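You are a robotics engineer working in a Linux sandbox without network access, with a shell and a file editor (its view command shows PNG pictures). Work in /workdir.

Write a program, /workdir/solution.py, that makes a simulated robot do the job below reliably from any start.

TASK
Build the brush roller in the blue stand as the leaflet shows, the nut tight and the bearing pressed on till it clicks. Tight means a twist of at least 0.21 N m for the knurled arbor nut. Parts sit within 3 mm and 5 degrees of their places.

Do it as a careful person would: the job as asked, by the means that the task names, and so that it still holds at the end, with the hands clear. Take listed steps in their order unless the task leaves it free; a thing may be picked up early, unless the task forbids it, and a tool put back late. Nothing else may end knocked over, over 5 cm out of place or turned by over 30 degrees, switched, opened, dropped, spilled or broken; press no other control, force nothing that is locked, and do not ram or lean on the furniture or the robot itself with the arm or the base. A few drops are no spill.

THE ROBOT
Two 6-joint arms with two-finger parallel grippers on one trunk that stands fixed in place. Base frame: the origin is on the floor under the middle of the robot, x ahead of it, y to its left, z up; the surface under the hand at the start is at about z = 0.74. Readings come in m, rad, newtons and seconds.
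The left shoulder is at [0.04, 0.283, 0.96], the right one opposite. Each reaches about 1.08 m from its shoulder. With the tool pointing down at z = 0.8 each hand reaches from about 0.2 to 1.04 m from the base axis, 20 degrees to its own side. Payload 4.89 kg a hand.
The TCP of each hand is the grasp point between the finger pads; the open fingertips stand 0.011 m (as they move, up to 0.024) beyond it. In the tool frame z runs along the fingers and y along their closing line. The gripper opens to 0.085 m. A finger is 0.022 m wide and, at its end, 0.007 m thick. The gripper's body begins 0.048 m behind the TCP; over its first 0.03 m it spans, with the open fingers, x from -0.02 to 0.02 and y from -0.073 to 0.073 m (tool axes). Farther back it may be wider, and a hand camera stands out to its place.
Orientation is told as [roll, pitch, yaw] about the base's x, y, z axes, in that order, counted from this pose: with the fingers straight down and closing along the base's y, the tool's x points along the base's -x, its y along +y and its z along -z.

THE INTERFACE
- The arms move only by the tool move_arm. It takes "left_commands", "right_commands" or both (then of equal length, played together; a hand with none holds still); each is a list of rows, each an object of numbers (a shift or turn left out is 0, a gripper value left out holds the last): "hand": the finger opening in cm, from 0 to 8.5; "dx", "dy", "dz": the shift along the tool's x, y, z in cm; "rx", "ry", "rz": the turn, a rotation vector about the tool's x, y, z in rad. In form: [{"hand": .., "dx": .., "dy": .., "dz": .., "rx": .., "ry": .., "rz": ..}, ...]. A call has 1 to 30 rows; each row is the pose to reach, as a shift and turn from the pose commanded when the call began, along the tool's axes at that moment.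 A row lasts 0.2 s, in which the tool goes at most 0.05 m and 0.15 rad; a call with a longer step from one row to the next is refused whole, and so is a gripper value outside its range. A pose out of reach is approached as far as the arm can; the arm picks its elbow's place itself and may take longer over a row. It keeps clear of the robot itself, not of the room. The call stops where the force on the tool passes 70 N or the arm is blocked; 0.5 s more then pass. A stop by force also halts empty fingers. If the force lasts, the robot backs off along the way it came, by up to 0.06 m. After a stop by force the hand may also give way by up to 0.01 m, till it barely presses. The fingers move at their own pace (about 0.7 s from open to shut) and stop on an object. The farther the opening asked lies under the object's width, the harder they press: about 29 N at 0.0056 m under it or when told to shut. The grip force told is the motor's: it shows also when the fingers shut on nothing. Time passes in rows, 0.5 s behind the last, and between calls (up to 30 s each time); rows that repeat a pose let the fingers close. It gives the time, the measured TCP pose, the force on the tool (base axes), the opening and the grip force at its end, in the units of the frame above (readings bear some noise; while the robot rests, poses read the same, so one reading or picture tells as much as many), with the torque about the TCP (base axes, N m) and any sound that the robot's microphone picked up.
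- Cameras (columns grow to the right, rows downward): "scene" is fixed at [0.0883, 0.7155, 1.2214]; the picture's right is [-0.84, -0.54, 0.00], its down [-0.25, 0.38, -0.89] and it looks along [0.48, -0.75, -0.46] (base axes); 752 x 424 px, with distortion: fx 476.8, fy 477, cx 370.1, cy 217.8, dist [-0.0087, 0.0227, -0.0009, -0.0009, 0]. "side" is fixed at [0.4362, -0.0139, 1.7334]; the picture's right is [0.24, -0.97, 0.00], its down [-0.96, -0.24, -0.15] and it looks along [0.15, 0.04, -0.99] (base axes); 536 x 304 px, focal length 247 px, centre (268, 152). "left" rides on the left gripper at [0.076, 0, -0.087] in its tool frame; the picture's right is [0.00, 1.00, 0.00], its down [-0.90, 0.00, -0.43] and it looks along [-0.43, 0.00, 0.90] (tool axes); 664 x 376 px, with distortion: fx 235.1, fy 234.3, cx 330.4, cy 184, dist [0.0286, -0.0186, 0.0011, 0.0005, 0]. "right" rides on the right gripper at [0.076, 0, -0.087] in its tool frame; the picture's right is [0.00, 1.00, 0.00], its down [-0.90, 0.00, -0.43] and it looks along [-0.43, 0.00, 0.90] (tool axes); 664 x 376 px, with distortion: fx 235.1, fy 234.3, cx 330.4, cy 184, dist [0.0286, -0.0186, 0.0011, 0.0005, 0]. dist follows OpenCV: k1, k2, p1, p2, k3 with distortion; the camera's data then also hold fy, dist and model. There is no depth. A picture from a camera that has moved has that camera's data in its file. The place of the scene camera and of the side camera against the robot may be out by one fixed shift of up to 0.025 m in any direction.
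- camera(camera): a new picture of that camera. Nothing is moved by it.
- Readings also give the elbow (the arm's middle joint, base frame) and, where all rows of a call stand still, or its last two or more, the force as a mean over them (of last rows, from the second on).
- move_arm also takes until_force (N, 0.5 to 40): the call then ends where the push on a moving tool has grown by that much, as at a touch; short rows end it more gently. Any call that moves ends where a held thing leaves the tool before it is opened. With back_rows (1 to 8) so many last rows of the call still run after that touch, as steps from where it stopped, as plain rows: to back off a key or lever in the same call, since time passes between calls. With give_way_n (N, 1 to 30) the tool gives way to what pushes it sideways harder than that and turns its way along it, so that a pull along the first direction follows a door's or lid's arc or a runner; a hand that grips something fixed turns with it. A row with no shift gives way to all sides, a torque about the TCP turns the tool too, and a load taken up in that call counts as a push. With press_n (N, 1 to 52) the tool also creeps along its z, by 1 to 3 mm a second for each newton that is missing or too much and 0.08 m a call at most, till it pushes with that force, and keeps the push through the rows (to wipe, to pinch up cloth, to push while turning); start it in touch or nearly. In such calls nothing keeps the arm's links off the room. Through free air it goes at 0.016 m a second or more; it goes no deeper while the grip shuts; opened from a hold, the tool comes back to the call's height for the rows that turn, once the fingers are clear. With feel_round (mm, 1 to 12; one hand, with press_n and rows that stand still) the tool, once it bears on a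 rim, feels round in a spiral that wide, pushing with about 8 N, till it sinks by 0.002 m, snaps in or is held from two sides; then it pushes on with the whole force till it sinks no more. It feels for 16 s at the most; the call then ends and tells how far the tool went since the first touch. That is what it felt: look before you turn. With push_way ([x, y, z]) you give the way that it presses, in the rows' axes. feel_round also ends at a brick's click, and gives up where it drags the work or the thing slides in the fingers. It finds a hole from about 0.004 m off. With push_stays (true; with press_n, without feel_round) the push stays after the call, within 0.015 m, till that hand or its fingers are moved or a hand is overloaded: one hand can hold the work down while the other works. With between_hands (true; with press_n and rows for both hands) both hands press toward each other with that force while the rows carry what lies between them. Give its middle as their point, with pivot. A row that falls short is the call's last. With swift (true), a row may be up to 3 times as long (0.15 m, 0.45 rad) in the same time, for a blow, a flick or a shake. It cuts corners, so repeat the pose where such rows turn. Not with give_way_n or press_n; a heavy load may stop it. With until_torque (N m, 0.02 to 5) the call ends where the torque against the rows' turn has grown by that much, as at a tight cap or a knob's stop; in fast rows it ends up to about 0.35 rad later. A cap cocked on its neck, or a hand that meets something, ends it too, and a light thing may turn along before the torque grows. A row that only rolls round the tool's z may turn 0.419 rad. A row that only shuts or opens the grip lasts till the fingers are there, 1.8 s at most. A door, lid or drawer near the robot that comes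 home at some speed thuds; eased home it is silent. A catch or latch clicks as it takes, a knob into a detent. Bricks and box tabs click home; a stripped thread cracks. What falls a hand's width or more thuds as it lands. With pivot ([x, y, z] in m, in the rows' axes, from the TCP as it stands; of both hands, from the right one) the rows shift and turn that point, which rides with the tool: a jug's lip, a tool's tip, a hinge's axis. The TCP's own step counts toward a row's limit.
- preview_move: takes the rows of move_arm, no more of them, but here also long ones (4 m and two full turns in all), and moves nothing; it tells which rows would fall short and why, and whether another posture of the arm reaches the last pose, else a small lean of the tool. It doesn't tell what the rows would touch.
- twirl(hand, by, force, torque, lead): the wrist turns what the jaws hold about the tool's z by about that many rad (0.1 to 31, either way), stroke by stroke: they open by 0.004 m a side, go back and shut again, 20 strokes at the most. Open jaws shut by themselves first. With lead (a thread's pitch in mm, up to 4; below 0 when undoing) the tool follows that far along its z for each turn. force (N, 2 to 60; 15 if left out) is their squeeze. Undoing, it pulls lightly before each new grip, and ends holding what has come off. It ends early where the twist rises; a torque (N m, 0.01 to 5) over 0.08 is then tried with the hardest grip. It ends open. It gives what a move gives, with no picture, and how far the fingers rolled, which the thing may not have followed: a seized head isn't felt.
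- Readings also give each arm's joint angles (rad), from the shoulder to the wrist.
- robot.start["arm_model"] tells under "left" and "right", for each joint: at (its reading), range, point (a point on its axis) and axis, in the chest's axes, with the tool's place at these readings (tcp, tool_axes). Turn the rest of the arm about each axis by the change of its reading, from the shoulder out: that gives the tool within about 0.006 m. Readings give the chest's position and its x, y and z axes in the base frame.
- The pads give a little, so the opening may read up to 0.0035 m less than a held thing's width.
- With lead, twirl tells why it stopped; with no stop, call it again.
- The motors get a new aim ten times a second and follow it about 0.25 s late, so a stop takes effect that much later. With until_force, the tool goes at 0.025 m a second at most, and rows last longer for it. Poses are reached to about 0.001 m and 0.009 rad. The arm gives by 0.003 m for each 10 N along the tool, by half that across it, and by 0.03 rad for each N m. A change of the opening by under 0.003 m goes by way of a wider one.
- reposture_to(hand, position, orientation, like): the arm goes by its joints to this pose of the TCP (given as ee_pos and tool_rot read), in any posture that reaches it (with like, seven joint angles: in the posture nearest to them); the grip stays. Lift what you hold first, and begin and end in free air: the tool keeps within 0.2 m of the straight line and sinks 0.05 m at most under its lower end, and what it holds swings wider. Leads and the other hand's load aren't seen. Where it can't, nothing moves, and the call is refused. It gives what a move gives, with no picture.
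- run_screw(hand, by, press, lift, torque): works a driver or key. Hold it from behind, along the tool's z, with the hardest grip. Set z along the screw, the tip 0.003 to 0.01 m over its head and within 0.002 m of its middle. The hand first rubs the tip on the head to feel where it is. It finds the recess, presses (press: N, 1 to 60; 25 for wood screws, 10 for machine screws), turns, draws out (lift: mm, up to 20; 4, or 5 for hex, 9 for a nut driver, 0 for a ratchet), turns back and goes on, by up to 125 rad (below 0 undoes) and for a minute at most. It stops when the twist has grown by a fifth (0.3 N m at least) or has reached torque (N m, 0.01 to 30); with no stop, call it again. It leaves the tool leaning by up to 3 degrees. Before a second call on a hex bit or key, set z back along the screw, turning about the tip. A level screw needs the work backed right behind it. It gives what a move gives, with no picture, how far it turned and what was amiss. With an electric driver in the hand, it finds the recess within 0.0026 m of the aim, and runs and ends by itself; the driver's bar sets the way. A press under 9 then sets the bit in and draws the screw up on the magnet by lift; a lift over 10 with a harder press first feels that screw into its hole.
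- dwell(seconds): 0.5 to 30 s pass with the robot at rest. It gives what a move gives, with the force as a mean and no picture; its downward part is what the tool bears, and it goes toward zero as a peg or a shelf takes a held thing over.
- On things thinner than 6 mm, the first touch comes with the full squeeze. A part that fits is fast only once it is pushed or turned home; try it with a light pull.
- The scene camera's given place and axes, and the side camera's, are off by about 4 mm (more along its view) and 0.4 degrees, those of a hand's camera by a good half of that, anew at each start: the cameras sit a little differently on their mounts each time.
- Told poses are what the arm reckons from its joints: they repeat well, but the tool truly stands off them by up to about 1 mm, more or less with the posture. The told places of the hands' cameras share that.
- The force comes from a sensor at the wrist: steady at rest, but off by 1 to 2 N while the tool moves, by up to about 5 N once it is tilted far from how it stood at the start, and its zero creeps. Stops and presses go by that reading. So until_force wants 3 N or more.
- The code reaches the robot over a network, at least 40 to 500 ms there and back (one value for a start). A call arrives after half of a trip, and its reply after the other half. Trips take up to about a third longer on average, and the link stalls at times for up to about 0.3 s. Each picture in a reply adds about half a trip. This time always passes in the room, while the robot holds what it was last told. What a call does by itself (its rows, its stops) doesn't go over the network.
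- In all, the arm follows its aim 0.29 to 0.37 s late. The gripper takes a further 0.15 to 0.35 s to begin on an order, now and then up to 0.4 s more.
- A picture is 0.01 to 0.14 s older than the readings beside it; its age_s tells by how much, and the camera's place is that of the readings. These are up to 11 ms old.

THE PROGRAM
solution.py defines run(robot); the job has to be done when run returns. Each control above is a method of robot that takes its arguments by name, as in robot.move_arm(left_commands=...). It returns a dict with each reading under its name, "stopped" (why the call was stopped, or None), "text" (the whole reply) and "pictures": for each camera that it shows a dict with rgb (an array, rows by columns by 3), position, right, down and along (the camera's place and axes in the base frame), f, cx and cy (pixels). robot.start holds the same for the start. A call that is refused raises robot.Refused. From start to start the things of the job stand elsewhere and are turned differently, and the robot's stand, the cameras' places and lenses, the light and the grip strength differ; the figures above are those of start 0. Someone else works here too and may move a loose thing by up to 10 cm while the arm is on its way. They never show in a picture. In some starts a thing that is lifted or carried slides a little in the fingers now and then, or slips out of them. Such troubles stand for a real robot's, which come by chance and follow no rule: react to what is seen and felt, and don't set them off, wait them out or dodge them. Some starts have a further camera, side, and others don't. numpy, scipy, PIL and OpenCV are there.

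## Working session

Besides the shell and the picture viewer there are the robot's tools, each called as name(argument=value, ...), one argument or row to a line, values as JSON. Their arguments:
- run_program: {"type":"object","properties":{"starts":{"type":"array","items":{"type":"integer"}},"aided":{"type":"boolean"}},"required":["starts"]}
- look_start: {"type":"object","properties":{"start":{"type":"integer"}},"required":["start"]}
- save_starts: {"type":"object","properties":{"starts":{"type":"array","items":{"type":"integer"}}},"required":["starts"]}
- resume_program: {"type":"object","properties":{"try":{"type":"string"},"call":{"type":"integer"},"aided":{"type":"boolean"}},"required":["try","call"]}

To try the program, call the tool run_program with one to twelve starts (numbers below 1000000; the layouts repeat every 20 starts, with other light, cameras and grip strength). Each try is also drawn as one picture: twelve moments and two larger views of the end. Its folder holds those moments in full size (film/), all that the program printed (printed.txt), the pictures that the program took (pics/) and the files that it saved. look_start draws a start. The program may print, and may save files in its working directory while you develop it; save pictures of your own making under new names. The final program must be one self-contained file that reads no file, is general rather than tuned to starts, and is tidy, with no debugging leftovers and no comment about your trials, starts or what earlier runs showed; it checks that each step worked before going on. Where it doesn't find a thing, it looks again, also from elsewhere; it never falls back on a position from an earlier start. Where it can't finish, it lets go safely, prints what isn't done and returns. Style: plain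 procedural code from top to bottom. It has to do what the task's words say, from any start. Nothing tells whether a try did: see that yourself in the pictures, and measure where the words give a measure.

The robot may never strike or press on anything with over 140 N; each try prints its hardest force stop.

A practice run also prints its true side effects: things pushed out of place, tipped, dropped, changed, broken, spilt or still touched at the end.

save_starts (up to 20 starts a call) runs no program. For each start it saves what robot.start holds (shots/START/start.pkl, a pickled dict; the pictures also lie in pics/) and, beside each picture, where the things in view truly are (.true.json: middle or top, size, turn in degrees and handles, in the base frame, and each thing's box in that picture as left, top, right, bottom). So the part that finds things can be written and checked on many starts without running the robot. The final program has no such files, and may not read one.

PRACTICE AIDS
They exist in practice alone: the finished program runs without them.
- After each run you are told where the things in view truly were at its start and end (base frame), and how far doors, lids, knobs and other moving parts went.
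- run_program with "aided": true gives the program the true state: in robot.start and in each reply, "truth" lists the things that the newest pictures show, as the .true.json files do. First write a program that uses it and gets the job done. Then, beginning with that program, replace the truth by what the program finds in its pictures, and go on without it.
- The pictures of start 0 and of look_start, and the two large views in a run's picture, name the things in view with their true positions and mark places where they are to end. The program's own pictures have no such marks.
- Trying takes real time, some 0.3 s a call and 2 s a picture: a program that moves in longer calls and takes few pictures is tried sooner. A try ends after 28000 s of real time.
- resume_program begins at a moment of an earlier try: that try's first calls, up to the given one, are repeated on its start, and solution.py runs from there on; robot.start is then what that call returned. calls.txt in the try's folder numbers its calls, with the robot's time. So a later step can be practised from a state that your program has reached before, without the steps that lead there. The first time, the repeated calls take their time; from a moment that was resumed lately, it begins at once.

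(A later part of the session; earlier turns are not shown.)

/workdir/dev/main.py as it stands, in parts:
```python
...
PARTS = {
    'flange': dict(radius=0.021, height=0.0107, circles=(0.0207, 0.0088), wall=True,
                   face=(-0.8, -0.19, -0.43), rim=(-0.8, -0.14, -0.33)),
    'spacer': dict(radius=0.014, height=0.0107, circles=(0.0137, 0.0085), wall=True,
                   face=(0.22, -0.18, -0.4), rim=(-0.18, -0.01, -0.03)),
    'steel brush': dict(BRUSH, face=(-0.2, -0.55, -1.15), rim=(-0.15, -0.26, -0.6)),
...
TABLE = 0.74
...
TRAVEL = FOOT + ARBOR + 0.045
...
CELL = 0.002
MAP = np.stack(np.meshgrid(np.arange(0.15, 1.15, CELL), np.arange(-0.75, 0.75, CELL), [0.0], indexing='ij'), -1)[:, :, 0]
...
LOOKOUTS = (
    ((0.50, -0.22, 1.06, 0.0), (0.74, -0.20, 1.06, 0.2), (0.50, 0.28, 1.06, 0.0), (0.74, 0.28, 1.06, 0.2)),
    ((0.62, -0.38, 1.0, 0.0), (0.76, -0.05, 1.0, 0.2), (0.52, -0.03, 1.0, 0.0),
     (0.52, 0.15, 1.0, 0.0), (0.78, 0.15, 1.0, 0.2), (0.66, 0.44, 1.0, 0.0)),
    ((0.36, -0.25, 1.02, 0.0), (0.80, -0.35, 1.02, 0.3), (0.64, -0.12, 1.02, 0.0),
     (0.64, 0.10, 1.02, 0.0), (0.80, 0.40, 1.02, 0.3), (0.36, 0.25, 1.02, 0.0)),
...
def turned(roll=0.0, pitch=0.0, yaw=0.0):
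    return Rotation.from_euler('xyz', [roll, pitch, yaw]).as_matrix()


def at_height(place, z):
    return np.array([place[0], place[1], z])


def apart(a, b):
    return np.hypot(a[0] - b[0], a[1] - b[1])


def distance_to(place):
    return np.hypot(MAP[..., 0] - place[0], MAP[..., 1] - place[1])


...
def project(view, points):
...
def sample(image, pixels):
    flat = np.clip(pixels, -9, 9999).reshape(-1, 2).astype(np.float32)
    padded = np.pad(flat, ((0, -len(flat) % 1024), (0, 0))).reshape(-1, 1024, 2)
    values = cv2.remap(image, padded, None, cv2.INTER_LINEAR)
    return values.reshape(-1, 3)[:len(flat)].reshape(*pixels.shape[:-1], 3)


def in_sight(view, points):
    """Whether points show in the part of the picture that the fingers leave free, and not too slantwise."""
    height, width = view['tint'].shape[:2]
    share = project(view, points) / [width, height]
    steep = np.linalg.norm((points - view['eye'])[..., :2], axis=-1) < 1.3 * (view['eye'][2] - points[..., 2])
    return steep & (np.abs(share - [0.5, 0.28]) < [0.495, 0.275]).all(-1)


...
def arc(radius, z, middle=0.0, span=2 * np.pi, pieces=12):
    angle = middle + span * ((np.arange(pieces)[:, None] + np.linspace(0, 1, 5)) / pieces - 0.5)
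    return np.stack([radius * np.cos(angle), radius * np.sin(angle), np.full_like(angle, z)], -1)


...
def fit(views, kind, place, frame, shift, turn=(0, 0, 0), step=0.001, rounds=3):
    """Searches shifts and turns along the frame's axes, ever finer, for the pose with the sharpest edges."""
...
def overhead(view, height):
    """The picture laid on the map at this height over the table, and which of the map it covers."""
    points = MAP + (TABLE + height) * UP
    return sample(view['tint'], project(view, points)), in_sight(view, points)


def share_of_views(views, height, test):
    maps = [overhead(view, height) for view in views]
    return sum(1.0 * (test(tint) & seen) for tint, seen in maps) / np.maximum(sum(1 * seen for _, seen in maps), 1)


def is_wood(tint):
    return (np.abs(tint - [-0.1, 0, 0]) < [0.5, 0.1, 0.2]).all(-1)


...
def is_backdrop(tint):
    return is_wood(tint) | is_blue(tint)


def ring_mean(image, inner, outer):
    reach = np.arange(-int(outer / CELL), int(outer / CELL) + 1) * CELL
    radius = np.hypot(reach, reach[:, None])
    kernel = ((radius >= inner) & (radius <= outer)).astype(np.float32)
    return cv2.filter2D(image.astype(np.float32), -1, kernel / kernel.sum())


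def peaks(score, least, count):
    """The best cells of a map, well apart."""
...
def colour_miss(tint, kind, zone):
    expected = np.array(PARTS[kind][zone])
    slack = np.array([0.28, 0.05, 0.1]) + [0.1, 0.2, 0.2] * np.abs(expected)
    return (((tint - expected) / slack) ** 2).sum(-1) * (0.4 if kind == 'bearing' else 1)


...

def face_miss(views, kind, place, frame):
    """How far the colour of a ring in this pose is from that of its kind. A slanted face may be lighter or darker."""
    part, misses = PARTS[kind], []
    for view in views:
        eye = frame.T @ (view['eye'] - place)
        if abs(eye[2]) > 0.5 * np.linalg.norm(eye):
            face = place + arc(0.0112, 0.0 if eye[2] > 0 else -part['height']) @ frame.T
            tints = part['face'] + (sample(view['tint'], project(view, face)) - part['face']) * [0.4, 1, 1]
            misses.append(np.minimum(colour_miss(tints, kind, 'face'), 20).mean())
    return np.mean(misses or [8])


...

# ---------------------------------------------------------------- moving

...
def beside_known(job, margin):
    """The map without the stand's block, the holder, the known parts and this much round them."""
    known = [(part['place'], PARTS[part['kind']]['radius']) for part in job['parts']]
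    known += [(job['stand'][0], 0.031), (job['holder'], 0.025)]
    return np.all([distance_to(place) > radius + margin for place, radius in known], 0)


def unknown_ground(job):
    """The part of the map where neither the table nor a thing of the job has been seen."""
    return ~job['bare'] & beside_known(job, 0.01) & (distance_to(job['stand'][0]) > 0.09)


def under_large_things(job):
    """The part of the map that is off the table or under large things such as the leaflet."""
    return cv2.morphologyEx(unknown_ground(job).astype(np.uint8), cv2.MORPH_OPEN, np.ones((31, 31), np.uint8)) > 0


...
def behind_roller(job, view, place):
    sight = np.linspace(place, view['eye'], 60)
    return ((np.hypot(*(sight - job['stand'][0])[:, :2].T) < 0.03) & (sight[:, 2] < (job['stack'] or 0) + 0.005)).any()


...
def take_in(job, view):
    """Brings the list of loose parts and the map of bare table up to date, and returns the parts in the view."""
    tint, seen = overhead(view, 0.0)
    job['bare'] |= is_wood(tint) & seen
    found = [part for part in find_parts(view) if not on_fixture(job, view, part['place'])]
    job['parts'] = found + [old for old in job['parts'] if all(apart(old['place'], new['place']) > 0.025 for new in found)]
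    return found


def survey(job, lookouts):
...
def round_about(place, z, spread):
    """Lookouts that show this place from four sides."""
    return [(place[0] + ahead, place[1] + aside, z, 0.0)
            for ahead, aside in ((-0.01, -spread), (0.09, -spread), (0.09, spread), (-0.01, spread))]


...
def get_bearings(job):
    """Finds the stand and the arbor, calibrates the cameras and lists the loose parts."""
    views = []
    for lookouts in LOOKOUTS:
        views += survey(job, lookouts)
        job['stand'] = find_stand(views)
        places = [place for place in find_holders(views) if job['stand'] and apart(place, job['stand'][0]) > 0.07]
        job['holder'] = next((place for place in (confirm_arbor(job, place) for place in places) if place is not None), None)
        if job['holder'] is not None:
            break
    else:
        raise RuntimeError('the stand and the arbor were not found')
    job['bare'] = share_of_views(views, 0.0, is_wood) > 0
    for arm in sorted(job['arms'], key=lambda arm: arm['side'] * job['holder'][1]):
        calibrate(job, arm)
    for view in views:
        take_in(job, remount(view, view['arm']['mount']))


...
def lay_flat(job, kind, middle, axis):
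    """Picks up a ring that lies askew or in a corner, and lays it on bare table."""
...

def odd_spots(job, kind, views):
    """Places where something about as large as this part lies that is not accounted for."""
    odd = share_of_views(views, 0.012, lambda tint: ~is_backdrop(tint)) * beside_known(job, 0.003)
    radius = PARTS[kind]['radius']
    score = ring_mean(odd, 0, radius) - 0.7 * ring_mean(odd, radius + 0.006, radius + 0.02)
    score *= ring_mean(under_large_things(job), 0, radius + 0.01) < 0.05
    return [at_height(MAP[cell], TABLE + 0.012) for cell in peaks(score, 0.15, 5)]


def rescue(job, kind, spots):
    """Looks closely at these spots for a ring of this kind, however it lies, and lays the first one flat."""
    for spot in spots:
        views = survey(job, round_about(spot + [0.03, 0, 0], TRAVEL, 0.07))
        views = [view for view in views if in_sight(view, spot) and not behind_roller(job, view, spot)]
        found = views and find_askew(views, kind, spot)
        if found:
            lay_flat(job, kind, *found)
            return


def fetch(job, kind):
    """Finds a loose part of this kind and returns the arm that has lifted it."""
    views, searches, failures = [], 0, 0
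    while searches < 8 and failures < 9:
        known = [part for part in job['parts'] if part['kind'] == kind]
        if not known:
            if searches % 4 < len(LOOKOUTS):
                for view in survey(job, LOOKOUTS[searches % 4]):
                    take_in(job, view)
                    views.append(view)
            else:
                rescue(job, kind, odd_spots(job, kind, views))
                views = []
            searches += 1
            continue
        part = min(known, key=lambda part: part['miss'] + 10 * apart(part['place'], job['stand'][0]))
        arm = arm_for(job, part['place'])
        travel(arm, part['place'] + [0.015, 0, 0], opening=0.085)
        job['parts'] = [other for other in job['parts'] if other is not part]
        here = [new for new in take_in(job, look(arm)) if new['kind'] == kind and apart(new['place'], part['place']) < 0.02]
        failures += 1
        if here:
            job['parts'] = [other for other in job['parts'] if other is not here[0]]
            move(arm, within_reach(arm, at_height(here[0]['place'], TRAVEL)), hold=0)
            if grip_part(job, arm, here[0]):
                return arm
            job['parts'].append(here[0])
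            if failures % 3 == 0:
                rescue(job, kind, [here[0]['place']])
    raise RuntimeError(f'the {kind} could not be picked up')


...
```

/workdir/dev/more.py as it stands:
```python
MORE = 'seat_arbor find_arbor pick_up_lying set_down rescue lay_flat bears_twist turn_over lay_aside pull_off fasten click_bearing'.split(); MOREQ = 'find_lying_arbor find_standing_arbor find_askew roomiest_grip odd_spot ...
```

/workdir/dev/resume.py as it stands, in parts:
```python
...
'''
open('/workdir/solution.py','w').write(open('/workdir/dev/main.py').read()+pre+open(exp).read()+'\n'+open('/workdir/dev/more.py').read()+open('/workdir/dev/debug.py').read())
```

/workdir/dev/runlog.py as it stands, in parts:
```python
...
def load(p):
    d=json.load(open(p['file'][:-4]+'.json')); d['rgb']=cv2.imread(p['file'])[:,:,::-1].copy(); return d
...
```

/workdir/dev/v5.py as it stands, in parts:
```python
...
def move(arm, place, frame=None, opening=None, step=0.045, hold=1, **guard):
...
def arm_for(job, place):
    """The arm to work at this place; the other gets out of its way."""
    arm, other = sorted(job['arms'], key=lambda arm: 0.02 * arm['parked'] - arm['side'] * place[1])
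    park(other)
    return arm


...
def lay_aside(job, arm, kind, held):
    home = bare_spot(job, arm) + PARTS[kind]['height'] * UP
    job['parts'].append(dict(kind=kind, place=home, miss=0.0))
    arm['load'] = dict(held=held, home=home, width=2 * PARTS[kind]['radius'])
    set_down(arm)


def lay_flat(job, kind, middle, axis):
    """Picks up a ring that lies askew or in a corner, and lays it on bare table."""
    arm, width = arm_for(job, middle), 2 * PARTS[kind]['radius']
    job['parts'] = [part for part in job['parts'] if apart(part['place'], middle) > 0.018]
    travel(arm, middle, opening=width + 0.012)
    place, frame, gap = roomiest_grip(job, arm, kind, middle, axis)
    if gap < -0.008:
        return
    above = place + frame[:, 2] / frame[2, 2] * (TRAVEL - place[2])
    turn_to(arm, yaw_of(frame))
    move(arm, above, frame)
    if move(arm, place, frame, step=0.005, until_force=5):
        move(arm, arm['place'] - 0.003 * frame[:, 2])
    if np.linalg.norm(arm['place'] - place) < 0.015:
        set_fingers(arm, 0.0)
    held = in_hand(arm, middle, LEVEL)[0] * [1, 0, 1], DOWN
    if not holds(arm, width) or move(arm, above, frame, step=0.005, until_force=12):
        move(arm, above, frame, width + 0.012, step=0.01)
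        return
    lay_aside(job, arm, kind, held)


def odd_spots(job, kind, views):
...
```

```bash
cd /workdir && python3 - <<'E'
s=open('dev/main.py').read()
a=s.index('def face_miss('); b=s.index('# ---------------------------------------------------------------- moving')
s=s[:a]+'''def stands_out(view, kind, place, frame):
    """From 0 to 1: how well a ring in this pose fills its outline in the picture and has only backdrop round it."""
    part, eye = PARTS[kind], frame.T @ (view['eye'] - place)
    rims = np.concatenate([arc(part['radius'], z) for z in (0.0, -part['height'])]).reshape(-1, 3)
    hull = cv2.convexHull(np.clip(project(view, place + rims @ frame.T), -999, 999).round().astype(np.int32))
    shape = cv2.fillConvexPoly(np.zeros(view['tint'].shape[:2], np.uint8), hull, 1)
    halo = cv2.dilate(shape, np.ones((9, 9))) > cv2.dilate(shape, np.ones((3, 3)))
    if not halo.any():
        return 0.0
    filled = 1 - is_backdrop(view['tint'][shape > 0]).mean()
    if abs(eye[2]) > 0.5 * np.linalg.norm(eye):
        # The nut and the bearing are much like the wood, but their faces tell. A slanted face is lighter or darker.
        face = place + arc(0.0112, 0.0 if eye[2] > 0 else -part['height']) @ frame.T
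        tints = part['face'] + (sample(view['tint'], project(view, face)) - part['face']) * [0.4, 1, 1]
        filled = max(filled, 1 - np.minimum(colour_miss(tints, kind, 'face'), 20).mean() / 8)
    return filled * is_backdrop(view['tint'][halo]).mean()


def find_askew(views, kind, spot):
    """The likeness, the middle and the axis of the ring that fits best about here, however it lies."""
    half, rough, fine = PARTS[kind]['height'] / 2, [], []
    for tilt, count, step in ((0.0, 1, 0.0), (0.4, 6, np.pi / 3), (0.8, 10, np.pi / 5), (np.pi / 2, 8, np.pi / 8)):
        for frame in (turned(pitch=tilt, yaw=k * step) for k in range(count)):
            place = at_height(spot, TABLE + 0.017) + half * frame[:, 2]
            rough.append(fit(views, kind, place, frame, (0.012, 0.012, 0.012), step=0.002, rounds=1))
    for place, frame, _ in sorted(rough, key=lambda pose: -pose[2])[:6]:
        place, frame, sharpness = fit(views, kind, place, frame, (0.002, 0.002, 0.002), (0.24, 0.24, 0), 0.002, 2)
        likeness = sharpness * np.mean([stands_out(view, kind, place, frame) for view in views])
        fine.append((likeness, place - half * frame[:, 2], frame[:, 2]))
    return max(fine, key=lambda found: found[0])


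'''+s[b:]
s=s.replace('''def ring_mean(''','''def without_specks(mask, width):
    kernel = np.ones([int(width / CELL) | 1] * 2, np.uint8)
    return cv2.morphologyEx(mask.astype(np.uint8), cv2.MORPH_OPEN, kernel) > 0


def bare_table(view):
    tint, seen = overhead(view, 0.0)
    return without_specks(is_wood(tint) & seen, 0.018)


def ring_mean(''',1)
s=s.replace("cv2.morphologyEx(unknown_ground(job).astype(np.uint8), cv2.MORPH_OPEN, np.ones((31, 31), np.uint8)) > 0","without_specks(unknown_ground(job), 0.062)")
s=s.replace('''    tint, seen = overhead(view, 0.0)
    job['bare'] |= is_wood(tint) & seen
''','''    job['bare'] |= bare_table(view)
''')
s=s.replace("job['bare'] = share_of_views(views, 0.0, is_wood) > 0","job['bare'] = np.any([bare_table(view) for view in views], 0)")
a=s.index('def odd_spots('); b=s.index("        part = min(known")
s=s[:a]+'''def odd_spots(job, kind, views):
    """Places where something about as large as this part lies that is not accounted for, the likeliest first."""
    radius, from_stand = PARTS[kind]['radius'], distance_to(job['stand'][0])
    open_ground = beside_known(job, 0.003) & (ring_mean(under_large_things(job), 0, 0.012) < 0.01) & (from_stand < 0.55)
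    odd = share_of_views(views, 0.012, lambda tint: ~is_backdrop(tint)) * open_ground
    score = ring_mean(odd, 0, radius) - 0.7 * ring_mean(odd, radius + 0.006, radius + 0.02)
    # The edges and bolts of the stand and the holder look a little odd too.
    score[(from_stand < 0.09) | (distance_to(job['holder']) < 0.05)] *= 0.6
    return [at_height(MAP[cell], TABLE + 0.012) for cell in peaks(score, 0.1, 6)]


def rescue(job, kind, spots, least):
    """Looks closely at these spots for a ring of this kind, and lays the likeliest flat if it is alike enough."""
    found = []
    for spot in spots:
        views = survey(job, round_about(spot + [0.03, 0, 0], TRAVEL, 0.07))
        views = [view for view in views if in_sight(view, spot) and not behind_roller(job, view, spot)]
        if len(views) > 1:
            likeness, *pose = find_askew(views, kind, spot)
            if likeness > least:
                found, least = pose, likeness
        if least > 3:
            break
    if found:
        lay_flat(job, kind, *found)


def fetch(job, kind):
    """Finds a loose part of this kind and returns the arm that has lifted it."""
    views, searches, failures = [], 0, 0
    while failures < 9:
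        known = [part for part in job['parts'] if part['kind'] == kind]
        if not known:
            if searches == 12:
                break
            if searches % 4 < len(LOOKOUTS):
                for view in survey(job, LOOKOUTS[searches % 4]):
                    take_in(job, view)
                    views.append(view)
            else:
                rescue(job, kind, odd_spots(job, kind, views), 2.0)
                views = []
            searches += 1
            continue
'''+s[b:]
s=s.replace("rescue(job, kind, [here[0]['place']])","rescue(job, kind, [here[0]['place']], 0.5)")
open('dev/main.py','w').write(s)
E
cat > dev/t_odd5.py <<'E'
import sys,pickle,time; sys.path.insert(0,'/workdir/dev')
import main
from main import *
from runlog import view,load
from multiprocessing import Pool
cv2.setNumThreads(1)
np.set_printoptions(precision=0,suppress=True,linewidth=200)
C=pickle.load(open('/tmp/cases3.pkl','rb'))
def f(k):
    c=C[k]; job=c['job']; kind=c['kind']
    job['bare']=np.any([without_specks(np.unpackbits(w)[:MAP[...,0].size].reshape(MAP.shape[:2]),0.018) for w in c['woods']],0)
    job['parts']=[p for p in job['parts'] if apart(p['place'],c['centre'])>0.02]
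    V=[view(p) for p in c['pics']]; spots=odd_spots(job,kind,V); V+=[view(p) for p in c['close']]; line=[]
    if all(apart(s,c['centre'])>0.02 for s in spots): spots.append(at_height(c['centre']+0.004,TABLE+.012)); line.append('NOT LISTED')
    for spot in spots:
        vs=sorted([v for v in V if in_sight(v,spot) and not behind_roller(job,v,spot)],key=lambda v:np.linalg.norm(v['eye']-spot))[:4]
        if len(vs)<2 and apart(spot,c['centre'])>0.02: line.append('-'); continue
        L,p,a=find_askew(vs,kind,spot)
        line.append(('*%s t%.0f n%d '%((p-c['centre'])*1000,np.degrees(np.arccos(abs(a[2]))),len(vs)) if apart(p,c['centre'])<0.02 else '%s '%(spot[:2]*1000))+'%.1f'%L)
    print(k,c['run'],kind,c['tilt'],' | '.join(line),flush=True)
Pool(2).map(f,[k for k in range(len(C)) if k not in (5,16,18,23,9)],1)
E
time timeout 570 python3 dev/t_odd5.py
```

```text
0 019_start80 spacer 0.0 *[-0.  1.  2.] t3 n3 3.1 | [648. 188.] 1.4 | [716.  26.] 1.1 | [642. 226.] 4.6 | [642.   2.] 0.8 | [690. -46.] 0.7
1 019_start81 spacer 38.0 *[ 1. -0. -0.] t39 n4 4.9 | [698. 238.] 1.6 | [694.  50.] 0.7 | [738. 236.] 1.7 | [744.   2.] 0.4 | [742. 192.] 1.3
2 019_start81 spacer 15.0 - | [974. 322.] 0.1 | *[-0.  2. -0.] t15 n2 2.9 | [648. -26.] 1.4 | [674. 166.] 2.5 | -
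4 019_start84 spacer 90.0 - | - | - | *[-0. -1.  4.] t85 n4 3.3 | - | [ 642. -130.] 1.5
6 019_start90 spacer 12.0 *[ 0. -1. -1.] t8 n2 3.9 | - | - | [ 640. -176.] 1.4 | - | -
3 019_start82 bearing 0.0 - | *[0. 1. 1.] t8 n2 2.8 | [516.  32.] 2.0 | [698. 240.] 1.5 | [694.  52.] 1.0 | [ 638. -224.] 0.4
7 019_start92 spacer 90.0 - | *[12.  2. -6.] t83 n1 2.3 | - | [698.  88.] 1.9 | [692.   0.] 1.0 | [ 692. -100.] 1.0
10 019_start92 nylon brush 137.0 *[-5. -2. -0.] t18 n1 2.5 | - | - | [ 640. -160.] 0.8 | - | [754. 148.] 2.3
8 019_start92 spacer 0.0 [892.  58.] 3.1 | [ 640. -180.] 1.8 | *[-0.  1.  0.] t2 n4 3.4 | - | [ 800. -180.] 1.0 | -
11 019_start94 spacer 0.0 *[-1. -1.  1.] t2 n4 3.0 | [630. 404.] 2.0 | [736. 234.] 1.8 | [692.  50.] 1.0 | [698. 234.] 1.7 | [ 764. -294.] 2.0
12 019_start94 nut 150.0 [696. 100.] 2.2 | *[-1.  0.  1.] t21 n4 3.4 | [630. 408.] 2.7 | [614.  62.] 1.3 | [696.  52.] 1.0 | [736. 238.] 1.6
13 019_start96 brass brush 44.0 *[-2.  0. -1.] t26 n2 3.1 | *[-2.  6. -6.] t31 n2 2.9 | [682. -40.] 0.6 | *[-1. -6. -6.] t31 n2 2.9 | [740. 114.] 1.3 | [768. 256.] 2.1
14 019_start96 nut 174.0 [740. -48.] 1.6 | [882.  76.] 2.1 | [738. -74.] 1.5 | [882.  50.] 1.7 | *[-0.  0.  0.] t5 n4 1.3 | [700. 140.] 1.5
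15 022_start60 flange 90.0 *[-0.  1.  2.] t88 n4 2.3 | [970. 342.] 0.5 | [ 966. -138.] 0.5 | [636.   6.] 0.9 | [636.  96.] 0.9 | [ 926. -130.] 1.3
17 022_start61 spacer 0.0 *[-2.  1.  2.] t2 n4 5.2 | [736. 232.] 1.8 | [736. 286.] 1.7 | [604. 108.] 1.8 | [604.  82.] 1.7 | *[-0. -3. -1.] t25 n2 4.5
19 022_start64 spacer 90 *[0. 1. 4.] t88 n4 3.1 | [ 874. -202.] 2.8 | [738. 134.] 1.6 | [696. 136.] 1.7 | [736. 186.] 1.7 | [604. -12.] 1.8
20 022_start64 spacer 90 *[-0.  1.  5.] t85 n4 3.3 | [ 880. -202.] 2.6 | [696. 136.] 1.9 | [740. 134.] 1.7 | [736. 186.] 1.7 | [604.  10.] 1.9
21 022_start70 spacer 0 *[-1.  2. -0.] t7 n4 3.1 | [866. 102.] 2.6 | [962. 160.] 0.7 | [606. -40.] 1.7 | [738. 134.] 1.6 | [604. -66.] 1.8
22 022_start70 spacer 90.0 *[0. 1. 4.] t90 n4 3.5 | [866. 102.] 2.4 | [736.  82.] 1.5 | [960. 160.] 1.1 | [738. 134.] 1.4 | [604. -38.] 1.9
24 022_start71 spacer 49 [ 998. -100.] 0.9 | [ 990. -180.] 2.5 | *[0. 0. 1.] t50 n4 4.5 | [ 990. -154.] 1.0 | [938. 248.] 0.5 | [832. 242.] 0.6
real	7m42.568s
user	14m38.972s
sys	0m9.116s
```

```bash
cd /workdir && python3 - <<'E'
s=open('dev/main.py').read()
a=s.index('def rescue('); b=s.index('def fetch(')
s=s[:a]+'''def rescue(job, kind, spots, least):
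    """Looks closely at these spots for a ring of this kind, and lays the likeliest flat if it is alike enough."""
    found = []
    for spot in spots:
        views = survey(job, round_about(spot + [0.03, 0, 0], TRAVEL, 0.07))
        views = [view for view in views if in_sight(view, spot) and not behind_roller(job, view, spot)]
        if len(views) > 1:
            found.append(find_askew(views, kind, spot))
            if found[-1][0] > 3:
                break
    for likeness, middle, axis in sorted(found, key=lambda ring: -ring[0])[:2]:
        if likeness > least and lay_flat(job, kind, middle, axis):
            return


'''+s[b:]
s=s.replace('''and lays it on bare table."""
    arm, width = arm_for(job, middle)''','''and lays it on bare table. Returns whether it got hold."""
    arm, width = arm_for(job, middle)''')
s=s.replace('''    if gap < -0.008:
        return
''','''    if gap < -0.008:
        return False
''')
s=s.replace('''        move(arm, above, frame, width + 0.012, step=0.01)
        return
    lay_aside(job, arm, kind, held)
''','''        move(arm, above, frame, width + 0.012, step=0.01)
        return False
    lay_aside(job, arm, kind, held)
    return True
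''')
open('dev/main.py','w').write(s)
E
diff dev/v5.py dev/main.py | grep -c '^[<>]'; sed -n '/^def lay_flat/,/^def odd_spots/p' dev/main.py; cat dev/main.py dev/exp_drop3.py dev/more.py dev/debug.py > solution.py; python3 -m py_compile solution.py && rm -rf __pycache__
```

```text
100
def lay_flat(job, kind, middle, axis):
    """Picks up a ring that lies askew or in a corner, and lays it on bare table. Returns whether it got hold."""
    arm, width = arm_for(job, middle), 2 * PARTS[kind]['radius']
    job['parts'] = [part for part in job['parts'] if apart(part['place'], middle) > 0.018]
    travel(arm, middle, opening=width + 0.012)
    place, frame, gap = roomiest_grip(job, arm, kind, middle, axis)
    if gap < -0.008:
        return False
    above = place + frame[:, 2] / frame[2, 2] * (TRAVEL - place[2])
    turn_to(arm, yaw_of(frame))
    move(arm, above, frame)
    if move(arm, place, frame, step=0.005, until_force=5):
        move(arm, arm['place'] - 0.003 * frame[:, 2])
    if np.linalg.norm(arm['place'] - place) < 0.015:
        set_fingers(arm, 0.0)
    held = in_hand(arm, middle, LEVEL)[0] * [1, 0, 1], DOWN
    if not holds(arm, width) or move(arm, above, frame, step=0.005, until_force=12):
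        move(arm, above, frame, width + 0.012, step=0.01)
        return False
    lay_aside(job, arm, kind, held)
    return True


def odd_spots(job, kind, views):
```

run_program(
  starts=[60,61,64,70,71,72,73,74,75,76,77,78],
  aided=true,
)

```text
start 60: the program ran to its end; ended at 642 s after 349 calls; force stops 0; side effects: none; picture: runs/026_start60/film.png
truly, at the start (base frame, m): arbor middle [0.67, 0.21, 0.839], turned -78.0 degrees; arbor flange middle [0.587, 0.321, 0.745], turned 175.0 degrees; steel wheel brush middle [0.459, -0.085, 0.75], turned -46.0 degrees; spacer ring middle [0.551, 0.213, 0.745], turned 32.0 degrees; brass wheel brush middle [0.736, 0.058, 0.75], turned 14.0 degrees; spacer ring middle [0.657, 0.39, 0.745], turned 173.0 degrees; nylon wheel brush middle [0.614, -0.145, 0.75], turned 33.0 degrees; arbor flange middle [0.488, 0.407, 0.745], turned -37.0 degrees; knurled arbor nut middle [0.566, -0.219, 0.747], turned -105.0 degrees; ball bearing middle [0.689, -0.024, 0.745], turned -164.0 degrees; leaflet middle [0.958, 0.1, 0.873], turned -86.0 degrees
truly, at the end (base frame, m): arbor middle [0.6, 0.05, 0.849], turned -88.0 degrees; arbor flange middle [0.6, 0.05, 0.803], turned 176.0 degrees; steel wheel brush middle [0.6, 0.05, 0.819], turned -51.0 degrees; spacer ring middle [0.6, 0.05, 0.835], turned 39.0 degrees; brass wheel brush middle [0.6, 0.05, 0.851], turned -103.0 degrees; spacer ring middle [0.6, 0.05, 0.867], turned 167.0 degrees; nylon wheel brush middle [0.6, 0.05, 0.882], turned 134.0 degrees; arbor flange middle [0.6, 0.05, 0.898], turned -41.0 degrees; knurled arbor nut middle [0.6, 0.05, 0.911], turned -138.0 degrees; ball bearing middle [0.6, 0.05, 0.927], turned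 179.0 degrees
The brush roller is built.
sim time 641.6

start 61: the program ran to its end; ended at 1100 s after 543 calls; force stops 0; side effects: none; picture: runs/026_start61/film.png
truly, at the start (base frame, m): arbor middle [0.72, 0.26, 0.839], turned -78.0 degrees; arbor flange middle [0.743, 0.405, 0.745], turned -168.0 degrees; steel wheel brush middle [0.799, 0.131, 0.75], turned -57.0 degrees; spacer ring middle [0.586, 0.242, 0.745], turned -49.0 degrees; brass wheel brush middle [0.537, -0.182, 0.75], turned 35.0 degrees; spacer ring middle [0.759, 0.207, 0.745], turned 90.0 degrees; nylon wheel brush middle [0.717, -0.243, 0.75], turned 152.0 degrees; arbor flange middle [0.491, 0.193, 0.745], turned -28.0 degrees; knurled arbor nut middle [0.688, -0.082, 0.747], turned 77.0 degrees; ball bearing middle [0.617, 0.011, 0.745], turned 93.0 degrees
truly, at the end (base frame, m): arbor middle [0.65, 0.1, 0.849], turned -89.0 degrees; arbor flange middle [0.65, 0.1, 0.898], turned -170.0 degrees; steel wheel brush middle [0.65, 0.1, 0.819], turned -64.0 degrees; spacer ring middle [0.65, 0.1, 0.867], turned -78.0 degrees; brass wheel brush middle [0.65, 0.1, 0.851], turned 35.0 degrees; spacer ring middle [0.65, 0.1, 0.835], turned 128.0 degrees; nylon wheel brush middle [0.65, 0.1, 0.882], turned 151.0 degrees; arbor flange middle [0.65, 0.1, 0.803], turned -24.0 degrees; knurled arbor nut middle [0.65, 0.1, 0.911], turned 141.0 degrees; ball bearing middle [0.65, 0.1, 0.927], turned -8.0 degrees
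The brush roller is built.
sim time 1100.3

start 64: the program ran to its end; ended at 1248 s after 591 calls; force stops 0; side effects: none; picture: runs/026_start64/film.png
truly, at the start (base frame, m): arbor middle [0.72, 0.16, 0.839], turned -78.0 degrees; arbor flange middle [0.78, -0.051, 0.745], turned 32.0 degrees; steel wheel brush middle [0.658, -0.093, 0.75], turned -68.0 degrees; spacer ring middle [0.698, 0.316, 0.745], turned 164.0 degrees; brass wheel brush middle [0.528, -0.037, 0.75], turned -59.0 degrees; spacer ring middle [0.655, 0.391, 0.745], turned -105.0 degrees; nylon wheel brush middle [0.725, -0.35, 0.75], turned 140.0 degrees; arbor flange middle [0.82, 0.109, 0.745], turned -73.0 degrees; knurled arbor nut middle [0.729, -0.202, 0.747], turned -171.0 degrees; ball bearing middle [0.489, -0.239, 0.745], turned -101.0 degrees
truly, at the end (base frame, m): arbor middle [0.65, 0.0, 0.849], turned -90.0 degrees; arbor flange middle [0.65, 0.001, 0.899], turned 17.0 degrees; steel wheel brush middle [0.65, 0.001, 0.819], turned -161.0 degrees; spacer ring middle [0.65, 0.001, 0.835], turned 49.0 degrees; brass wheel brush middle [0.65, 0.0, 0.851], turned -101.0 degrees; spacer ring middle [0.65, 0.0, 0.867], turned 139.0 degrees; nylon wheel brush middle [0.65, 0.0, 0.883], turned 140.0 degrees; arbor flange middle [0.65, 0.0, 0.803], turned -79.0 degrees; knurled arbor nut middle [0.705, 0.229, 0.757], turned 99.0 degrees; ball bearing middle [0.489, -0.239, 0.745], turned -101.0 degrees
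Stopped: the nut could not be picked up. Not done: nut, bearing.
sim time 1248.4

start 70: the program ran to its end; ended at 917 s after 499 calls; force stops 0; side effects: none; picture: runs/026_start70/film.png
truly, at the start (base frame, m): arbor middle [0.72, 0.11, 0.839], turned -78.0 degrees; arbor flange middle [0.536, 0.104, 0.745], turned 42.0 degrees; steel wheel brush middle [0.783, -0.197, 0.75], turned -136.0 degrees; spacer ring middle [0.75, 0.258, 0.745], turned 159.0 degrees; brass wheel brush middle [0.612, -0.184, 0.75], turned 96.0 degrees; spacer ring middle [0.522, 0.01, 0.745], turned 135.0 degrees; nylon wheel brush middle [0.565, -0.278, 0.75], turned -6.0 degrees; arbor flange middle [0.762, -0.027, 0.745], turned -159.0 degrees; knurled arbor nut middle [0.649, -0.262, 0.747], turned -92.0 degrees; ball bearing middle [0.703, -0.37, 0.745], turned 19.0 degrees
truly, at the end (base frame, m): arbor middle [0.65, -0.05, 0.849], turned -88.0 degrees; arbor flange middle [0.65, -0.05, 0.803], turned 43.0 degrees; steel wheel brush middle [0.65, -0.05, 0.819], turned -141.0 degrees; spacer ring middle [0.65, -0.05, 0.835], turned 167.0 degrees; brass wheel brush middle [0.65, -0.05, 0.851], turned 144.0 degrees; spacer ring middle [0.65, -0.05, 0.867], turned 93.0 degrees; nylon wheel brush middle [0.65, -0.05, 0.882], turned -20.0 degrees; arbor flange middle [0.65, -0.05, 0.898], turned -127.0 degrees; knurled arbor nut middle [0.65, -0.05, 0.911], turned -123.0 degrees; ball bearing middle [0.65, -0.05, 0.927], turned 20.0 degrees
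The brush roller is built.
sim time 916.6

start 71: the program ran to its end; ended at 849 s after 465 calls; force stops 0; side effects: none; picture: runs/026_start71/film.png
truly, at the start (base frame, m): arbor middle [0.67, 0.16, 0.839], turned -78.0 degrees; arbor flange middle [0.704, -0.033, 0.745], turned -84.0 degrees; steel wheel brush middle [0.41, -0.038, 0.75], turned 46.0 degrees; spacer ring middle [0.556, 0.124, 0.745], turned 99.0 degrees; brass wheel brush middle [0.507, -0.039, 0.75], turned 117.0 degrees; spacer ring middle [0.481, 0.129, 0.745], turned -107.0 degrees; nylon wheel brush middle [0.558, -0.362, 0.75], turned 109.0 degrees; arbor flange middle [0.714, 0.062, 0.745], turned 58.0 degrees; knurled arbor nut middle [0.653, -0.177, 0.747], turned -53.0 degrees; ball bearing middle [0.505, -0.239, 0.745], turned 123.0 degrees; leaflet middle [0.894, 0.013, 0.873], turned -87.0 degrees
truly, at the end (base frame, m): arbor middle [0.6, 0.0, 0.849], turned -92.0 degrees; arbor flange middle [0.6, 0.0, 0.803], turned -109.0 degrees; steel wheel brush middle [0.6, 0.0, 0.819], turned 41.0 degrees; spacer ring middle [0.6, 0.0, 0.867], turned 138.0 degrees; brass wheel brush middle [0.6, 0.0, 0.851], turned 110.0 degrees; spacer ring middle [0.6, 0.0, 0.835], turned -115.0 degrees; nylon wheel brush middle [0.6, 0.0, 0.882], turned -150.0 degrees; arbor flange middle [0.6, 0.0, 0.898], turned 59.0 degrees; knurled arbor nut middle [0.6, 0.0, 0.911], turned -68.0 degrees; ball bearing middle [0.6, 0.0, 0.927], turned 127.0 degrees
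The brush roller is built.
sim time 849.0

start 72: the program ran to its end; ended at 2087 s after 934 calls; force stops 0; side effects: none; picture: runs/026_start72/film.png
truly, at the start (base frame, m): arbor middle [0.72, 0.11, 0.839], turned -78.0 degrees; arbor flange middle [0.565, 0.184, 0.745], turned 164.0 degrees; steel wheel brush middle [0.696, -0.313, 0.75], turned -97.0 degrees; spacer ring middle [0.841, 0.041, 0.745], turned 70.0 degrees; brass wheel brush middle [0.796, -0.141, 0.75], turned -98.0 degrees; spacer ring middle [0.715, 0.295, 0.745], turned -86.0 degrees; nylon wheel brush middle [0.501, -0.381, 0.75], turned 74.0 degrees; arbor flange middle [0.797, 0.183, 0.745], turned 131.0 degrees; knurled arbor nut middle [0.86, -0.335, 0.747], turned 75.0 degrees; ball bearing middle [0.504, -0.125, 0.745], turned 169.0 degrees
truly, at the end (base frame, m): arbor middle [0.65, -0.05, 0.849], turned -89.0 degrees; arbor flange middle [0.65, -0.05, 0.803], turned 168.0 degrees; steel wheel brush middle [0.65, -0.05, 0.819], turned -101.0 degrees; spacer ring middle [0.65, -0.05, 0.835], turned 71.0 degrees; brass wheel brush middle [0.65, -0.05, 0.851], turned -42.0 degrees; spacer ring middle [0.65, -0.05, 0.867], turned 155.0 degrees; nylon wheel brush middle [0.65, -0.05, 0.882], turned 62.0 degrees; arbor flange middle [0.65, -0.05, 0.898], turned 151.0 degrees; knurled arbor nut middle [0.65, -0.05, 0.911], turned 43.0 degrees; ball bearing middle [0.692, -0.045, 0.757], turned 152.0 degrees
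Stopped: the bearing could not be picked up. Not done: bearing.
sim time 2087.0

start 73: the program ran to its end; ended at 1087 s after 546 calls; force stops 0; side effects: none; picture: runs/026_start73/film.png
truly, at the start (base frame, m): arbor middle [0.72, 0.26, 0.839], turned -78.0 degrees; arbor flange middle [0.501, 0.236, 0.745], turned -13.0 degrees; steel wheel brush middle [0.839, -0.059, 0.75], turned 136.0 degrees; spacer ring middle [0.571, 0.088, 0.745], turned -179.0 degrees; brass wheel brush middle [0.728, -0.057, 0.75], turned -156.0 degrees; spacer ring middle [0.674, 0.499, 0.745], turned 168.0 degrees; nylon wheel brush middle [0.699, -0.223, 0.75], turned 144.0 degrees; arbor flange middle [0.605, 0.319, 0.745], turned -55.0 degrees; knurled arbor nut middle [0.808, 0.091, 0.747], turned -57.0 degrees; ball bearing middle [0.613, 0.003, 0.745], turned -101.0 degrees
truly, at the end (base frame, m): arbor middle [0.65, 0.1, 0.849], turned -92.0 degrees; arbor flange middle [0.65, 0.1, 0.898], turned 24.0 degrees; steel wheel brush middle [0.65, 0.1, 0.819], turned 115.0 degrees; spacer ring middle [0.65, 0.1, 0.835], turned 157.0 degrees; brass wheel brush middle [0.65, 0.1, 0.851], turned -167.0 degrees; spacer ring middle [0.65, 0.1, 0.867], turned 152.0 degrees; nylon wheel brush middle [0.65, 0.1, 0.882], turned 129.0 degrees; arbor flange middle [0.65, 0.1, 0.803], turned -52.0 degrees; knurled arbor nut middle [0.65, 0.1, 0.911], turned -82.0 degrees; ball bearing middle [0.65, 0.1, 0.927], turned -84.0 degrees
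The brush roller is built.
sim time 1086.4

start 74: the program ran to its end; ended at 1198 s after 590 calls; force stops 0; side effects: none; picture: runs/026_start74/film.png
truly, at the start (base frame, m): arbor middle [0.72, 0.26, 0.839], turned -78.0 degrees; arbor flange middle [0.541, 0.128, 0.745], turned -121.0 degrees; steel wheel brush middle [0.805, 0.134, 0.75], turned 41.0 degrees; spacer ring middle [0.572, 0.222, 0.745], turned -76.0 degrees; brass wheel brush middle [0.547, -0.01, 0.75], turned 78.0 degrees; spacer ring middle [0.733, 0.184, 0.745], turned -17.0 degrees; nylon wheel brush middle [0.592, -0.209, 0.75], turned -92.0 degrees; arbor flange middle [0.628, 0.429, 0.745], turned -35.0 degrees; knurled arbor nut middle [0.769, -0.309, 0.747], turned 35.0 degrees; ball bearing middle [0.83, -0.079, 0.745], turned 55.0 degrees
truly, at the end (base frame, m): arbor middle [0.65, 0.1, 0.849], turned -88.0 degrees; arbor flange middle [0.65, 0.1, 0.803], turned 100.0 degrees; steel wheel brush middle [0.65, 0.1, 0.819], turned 63.0 degrees; spacer ring middle [0.65, 0.1, 0.835], turned -73.0 degrees; brass wheel brush middle [0.65, 0.1, 0.851], turned 75.0 degrees; spacer ring middle [0.65, 0.1, 0.867], turned -16.0 degrees; nylon wheel brush middle [0.65, 0.1, 0.882], turned -101.0 degrees; arbor flange middle [0.65, 0.1, 0.898], turned -142.0 degrees; knurled arbor nut middle [0.65, 0.1, 0.911], turned 10.0 degrees; ball bearing middle [0.65, 0.1, 0.927], turned 64.0 degrees
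The brush roller is built.
sim time 1198.0

start 75: the program ran to its end; ended at 737 s after 439 calls; force stops 0; side effects: none; picture: runs/026_start75/film.png
truly, at the start (base frame, m): arbor middle [0.67, 0.21, 0.839], turned -78.0 degrees; arbor flange middle [0.568, 0.189, 0.745], turned 102.0 degrees; steel wheel brush middle [0.474, 0.031, 0.75], turned 145.0 degrees; spacer ring middle [0.629, 0.155, 0.745], turned -176.0 degrees; brass wheel brush middle [0.612, -0.154, 0.75], turned -17.0 degrees; spacer ring middle [0.441, 0.104, 0.745], turned -101.0 degrees; nylon wheel brush middle [0.528, -0.224, 0.75], turned -169.0 degrees; arbor flange middle [0.784, 0.022, 0.745], turned 91.0 degrees; knurled arbor nut middle [0.725, -0.322, 0.747], turned 129.0 degrees; ball bearing middle [0.513, -0.062, 0.745], turned -159.0 degrees
truly, at the end (base frame, m): arbor middle [0.6, 0.05, 0.849], turned -88.0 degrees; arbor flange middle [0.6, 0.05, 0.898], turned -87.0 degrees; steel wheel brush middle [0.6, 0.05, 0.819], turned -91.0 degrees; spacer ring middle [0.6, 0.05, 0.835], turned -71.0 degrees; brass wheel brush middle [0.6, 0.05, 0.851], turned -92.0 degrees; spacer ring middle [0.6, 0.05, 0.867], turned -113.0 degrees; nylon wheel brush middle [0.6, 0.05, 0.882], turned -179.0 degrees; arbor flange middle [0.6, 0.05, 0.803], turned 97.0 degrees; knurled arbor nut middle [0.6, 0.05, 0.911], turned -19.0 degrees; ball bearing middle [0.6, 0.05, 0.927], turned 108.0 degrees
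The brush roller is built.
sim time 737.3

start 76: the program ran to its end; ended at 1186 s after 595 calls; force stops 0; side effects: none; picture: runs/026_start76/film.png
truly, at the start (base frame, m): arbor middle [0.72, 0.16, 0.839], turned -78.0 degrees; arbor flange middle [0.801, 0.099, 0.745], turned 90.0 degrees; steel wheel brush middle [0.55, -0.102, 0.75], turned 153.0 degrees; spacer ring middle [0.551, 0.265, 0.745], turned -139.0 degrees; brass wheel brush middle [0.79, 0.018, 0.75], turned 141.0 degrees; spacer ring middle [0.598, 0.163, 0.745], turned 88.0 degrees; nylon wheel brush middle [0.794, -0.168, 0.75], turned 37.0 degrees; arbor flange middle [0.775, 0.271, 0.745], turned -76.0 degrees; knurled arbor nut middle [0.713, -0.208, 0.747], turned 120.0 degrees; ball bearing middle [0.582, -0.296, 0.745], turned 91.0 degrees
truly, at the end (base frame, m): arbor middle [0.65, 0.0, 0.849], turned -90.0 degrees; arbor flange middle [0.65, 0.0, 0.803], turned 50.0 degrees; steel wheel brush middle [0.65, 0.0, 0.819], turned 140.0 degrees; spacer ring middle [0.65, 0.0, 0.867], turned -149.0 degrees; brass wheel brush middle [0.65, 0.001, 0.851], turned 173.0 degrees; spacer ring middle [0.65, 0.0, 0.835], turned 77.0 degrees; nylon wheel brush middle [0.65, 0.0, 0.882], turned 81.0 degrees; arbor flange middle [0.65, 0.0, 0.898], turned -60.0 degrees; knurled arbor nut middle [0.65, 0.0, 0.911], turned -21.0 degrees; ball bearing middle [0.65, 0.0, 0.927], turned -15.0 degrees
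The brush roller is built.
sim time 1186.3

start 77: the program ran to its end; ended at 2459 s after 1059 calls; force stops 0; side effects: roller nut on the floor; picture: runs/026_start77/film.png
truly, at the start (base frame, m): arbor middle [0.67, 0.21, 0.839], turned -78.0 degrees; arbor flange middle [0.752, 0.076, 0.745], turned -163.0 degrees; steel wheel brush middle [0.575, -0.165, 0.75], turned -165.0 degrees; spacer ring middle [0.497, 0.218, 0.745], turned 119.0 degrees; brass wheel brush middle [0.723, -0.211, 0.75], turned 70.0 degrees; spacer ring middle [0.548, 0.381, 0.745], turned -137.0 degrees; nylon wheel brush middle [0.742, -0.038, 0.75], turned 136.0 degrees; arbor flange middle [0.465, 0.052, 0.745], turned 65.0 degrees; knurled arbor nut middle [0.483, -0.064, 0.747], turned 10.0 degrees; ball bearing middle [0.554, -0.347, 0.745], turned 31.0 degrees; leaflet middle [0.949, 0.038, 0.873], turned -87.0 degrees
truly, at the end (base frame, m): arbor middle [0.6, 0.05, 0.849], turned -89.0 degrees; arbor flange middle [0.6, 0.05, 0.899], turned -165.0 degrees; steel wheel brush middle [0.6, 0.05, 0.819], turned -169.0 degrees; spacer ring middle [0.6, 0.05, 0.835], turned 113.0 degrees; brass wheel brush middle [0.6, 0.05, 0.851], turned 101.0 degrees; spacer ring middle [0.6, 0.05, 0.867], turned -142.0 degrees; nylon wheel brush middle [0.601, 0.05, 0.883], turned -41.0 degrees; arbor flange middle [0.6, 0.05, 0.803], turned 71.0 degrees; knurled arbor nut middle [0.255, -0.54, 0.016], turned -76.0 degrees; ball bearing middle [0.554, -0.347, 0.745], turned 31.0 degrees
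Stopped: the nut could not be picked up. Not done: nut, bearing.
sim time 2459.0

start 78: the program ran to its end; ended at 764 s after 407 calls; force stops 0; side effects: none; picture: runs/026_start78/film.png
truly, at the start (base frame, m): arbor middle [0.67, 0.26, 0.839], turned -78.0 degrees; arbor flange middle [0.527, 0.279, 0.745], turned -109.0 degrees; steel wheel brush middle [0.755, 0.001, 0.75], turned 137.0 degrees; spacer ring middle [0.741, 0.193, 0.745], turned -169.0 degrees; brass wheel brush middle [0.375, -0.047, 0.75], turned -58.0 degrees; spacer ring middle [0.57, 0.46, 0.745], turned 171.0 degrees; nylon wheel brush middle [0.679, -0.169, 0.75], turned -173.0 degrees; arbor flange middle [0.646, 0.401, 0.745], turned 11.0 degrees; knurled arbor nut middle [0.641, -0.278, 0.747], turned 174.0 degrees; ball bearing middle [0.787, -0.141, 0.745], turned 173.0 degrees; supply carton middle [1.025, -0.41, 0.79], turned -94.0 degrees
truly, at the end (base frame, m): arbor middle [0.6, 0.1, 0.849], turned -88.0 degrees; arbor flange middle [0.6, 0.1, 0.803], turned -98.0 degrees; steel wheel brush middle [0.6, 0.1, 0.819], turned 136.0 degrees; spacer ring middle [0.6, 0.1, 0.867], turned -123.0 degrees; brass wheel brush middle [0.6, 0.1, 0.851], turned 36.0 degrees; spacer ring middle [0.6, 0.1, 0.835], turned 159.0 degrees; nylon wheel brush middle [0.6, 0.1, 0.882], turned -174.0 degrees; arbor flange middle [0.6, 0.1, 0.898], turned 15.0 degrees; knurled arbor nut middle [0.6, 0.1, 0.911], turned 148.0 degrees; ball bearing middle [0.6, 0.1, 0.927], turned 173.0 degrees
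The brush roller is built.
sim time 764.0
```

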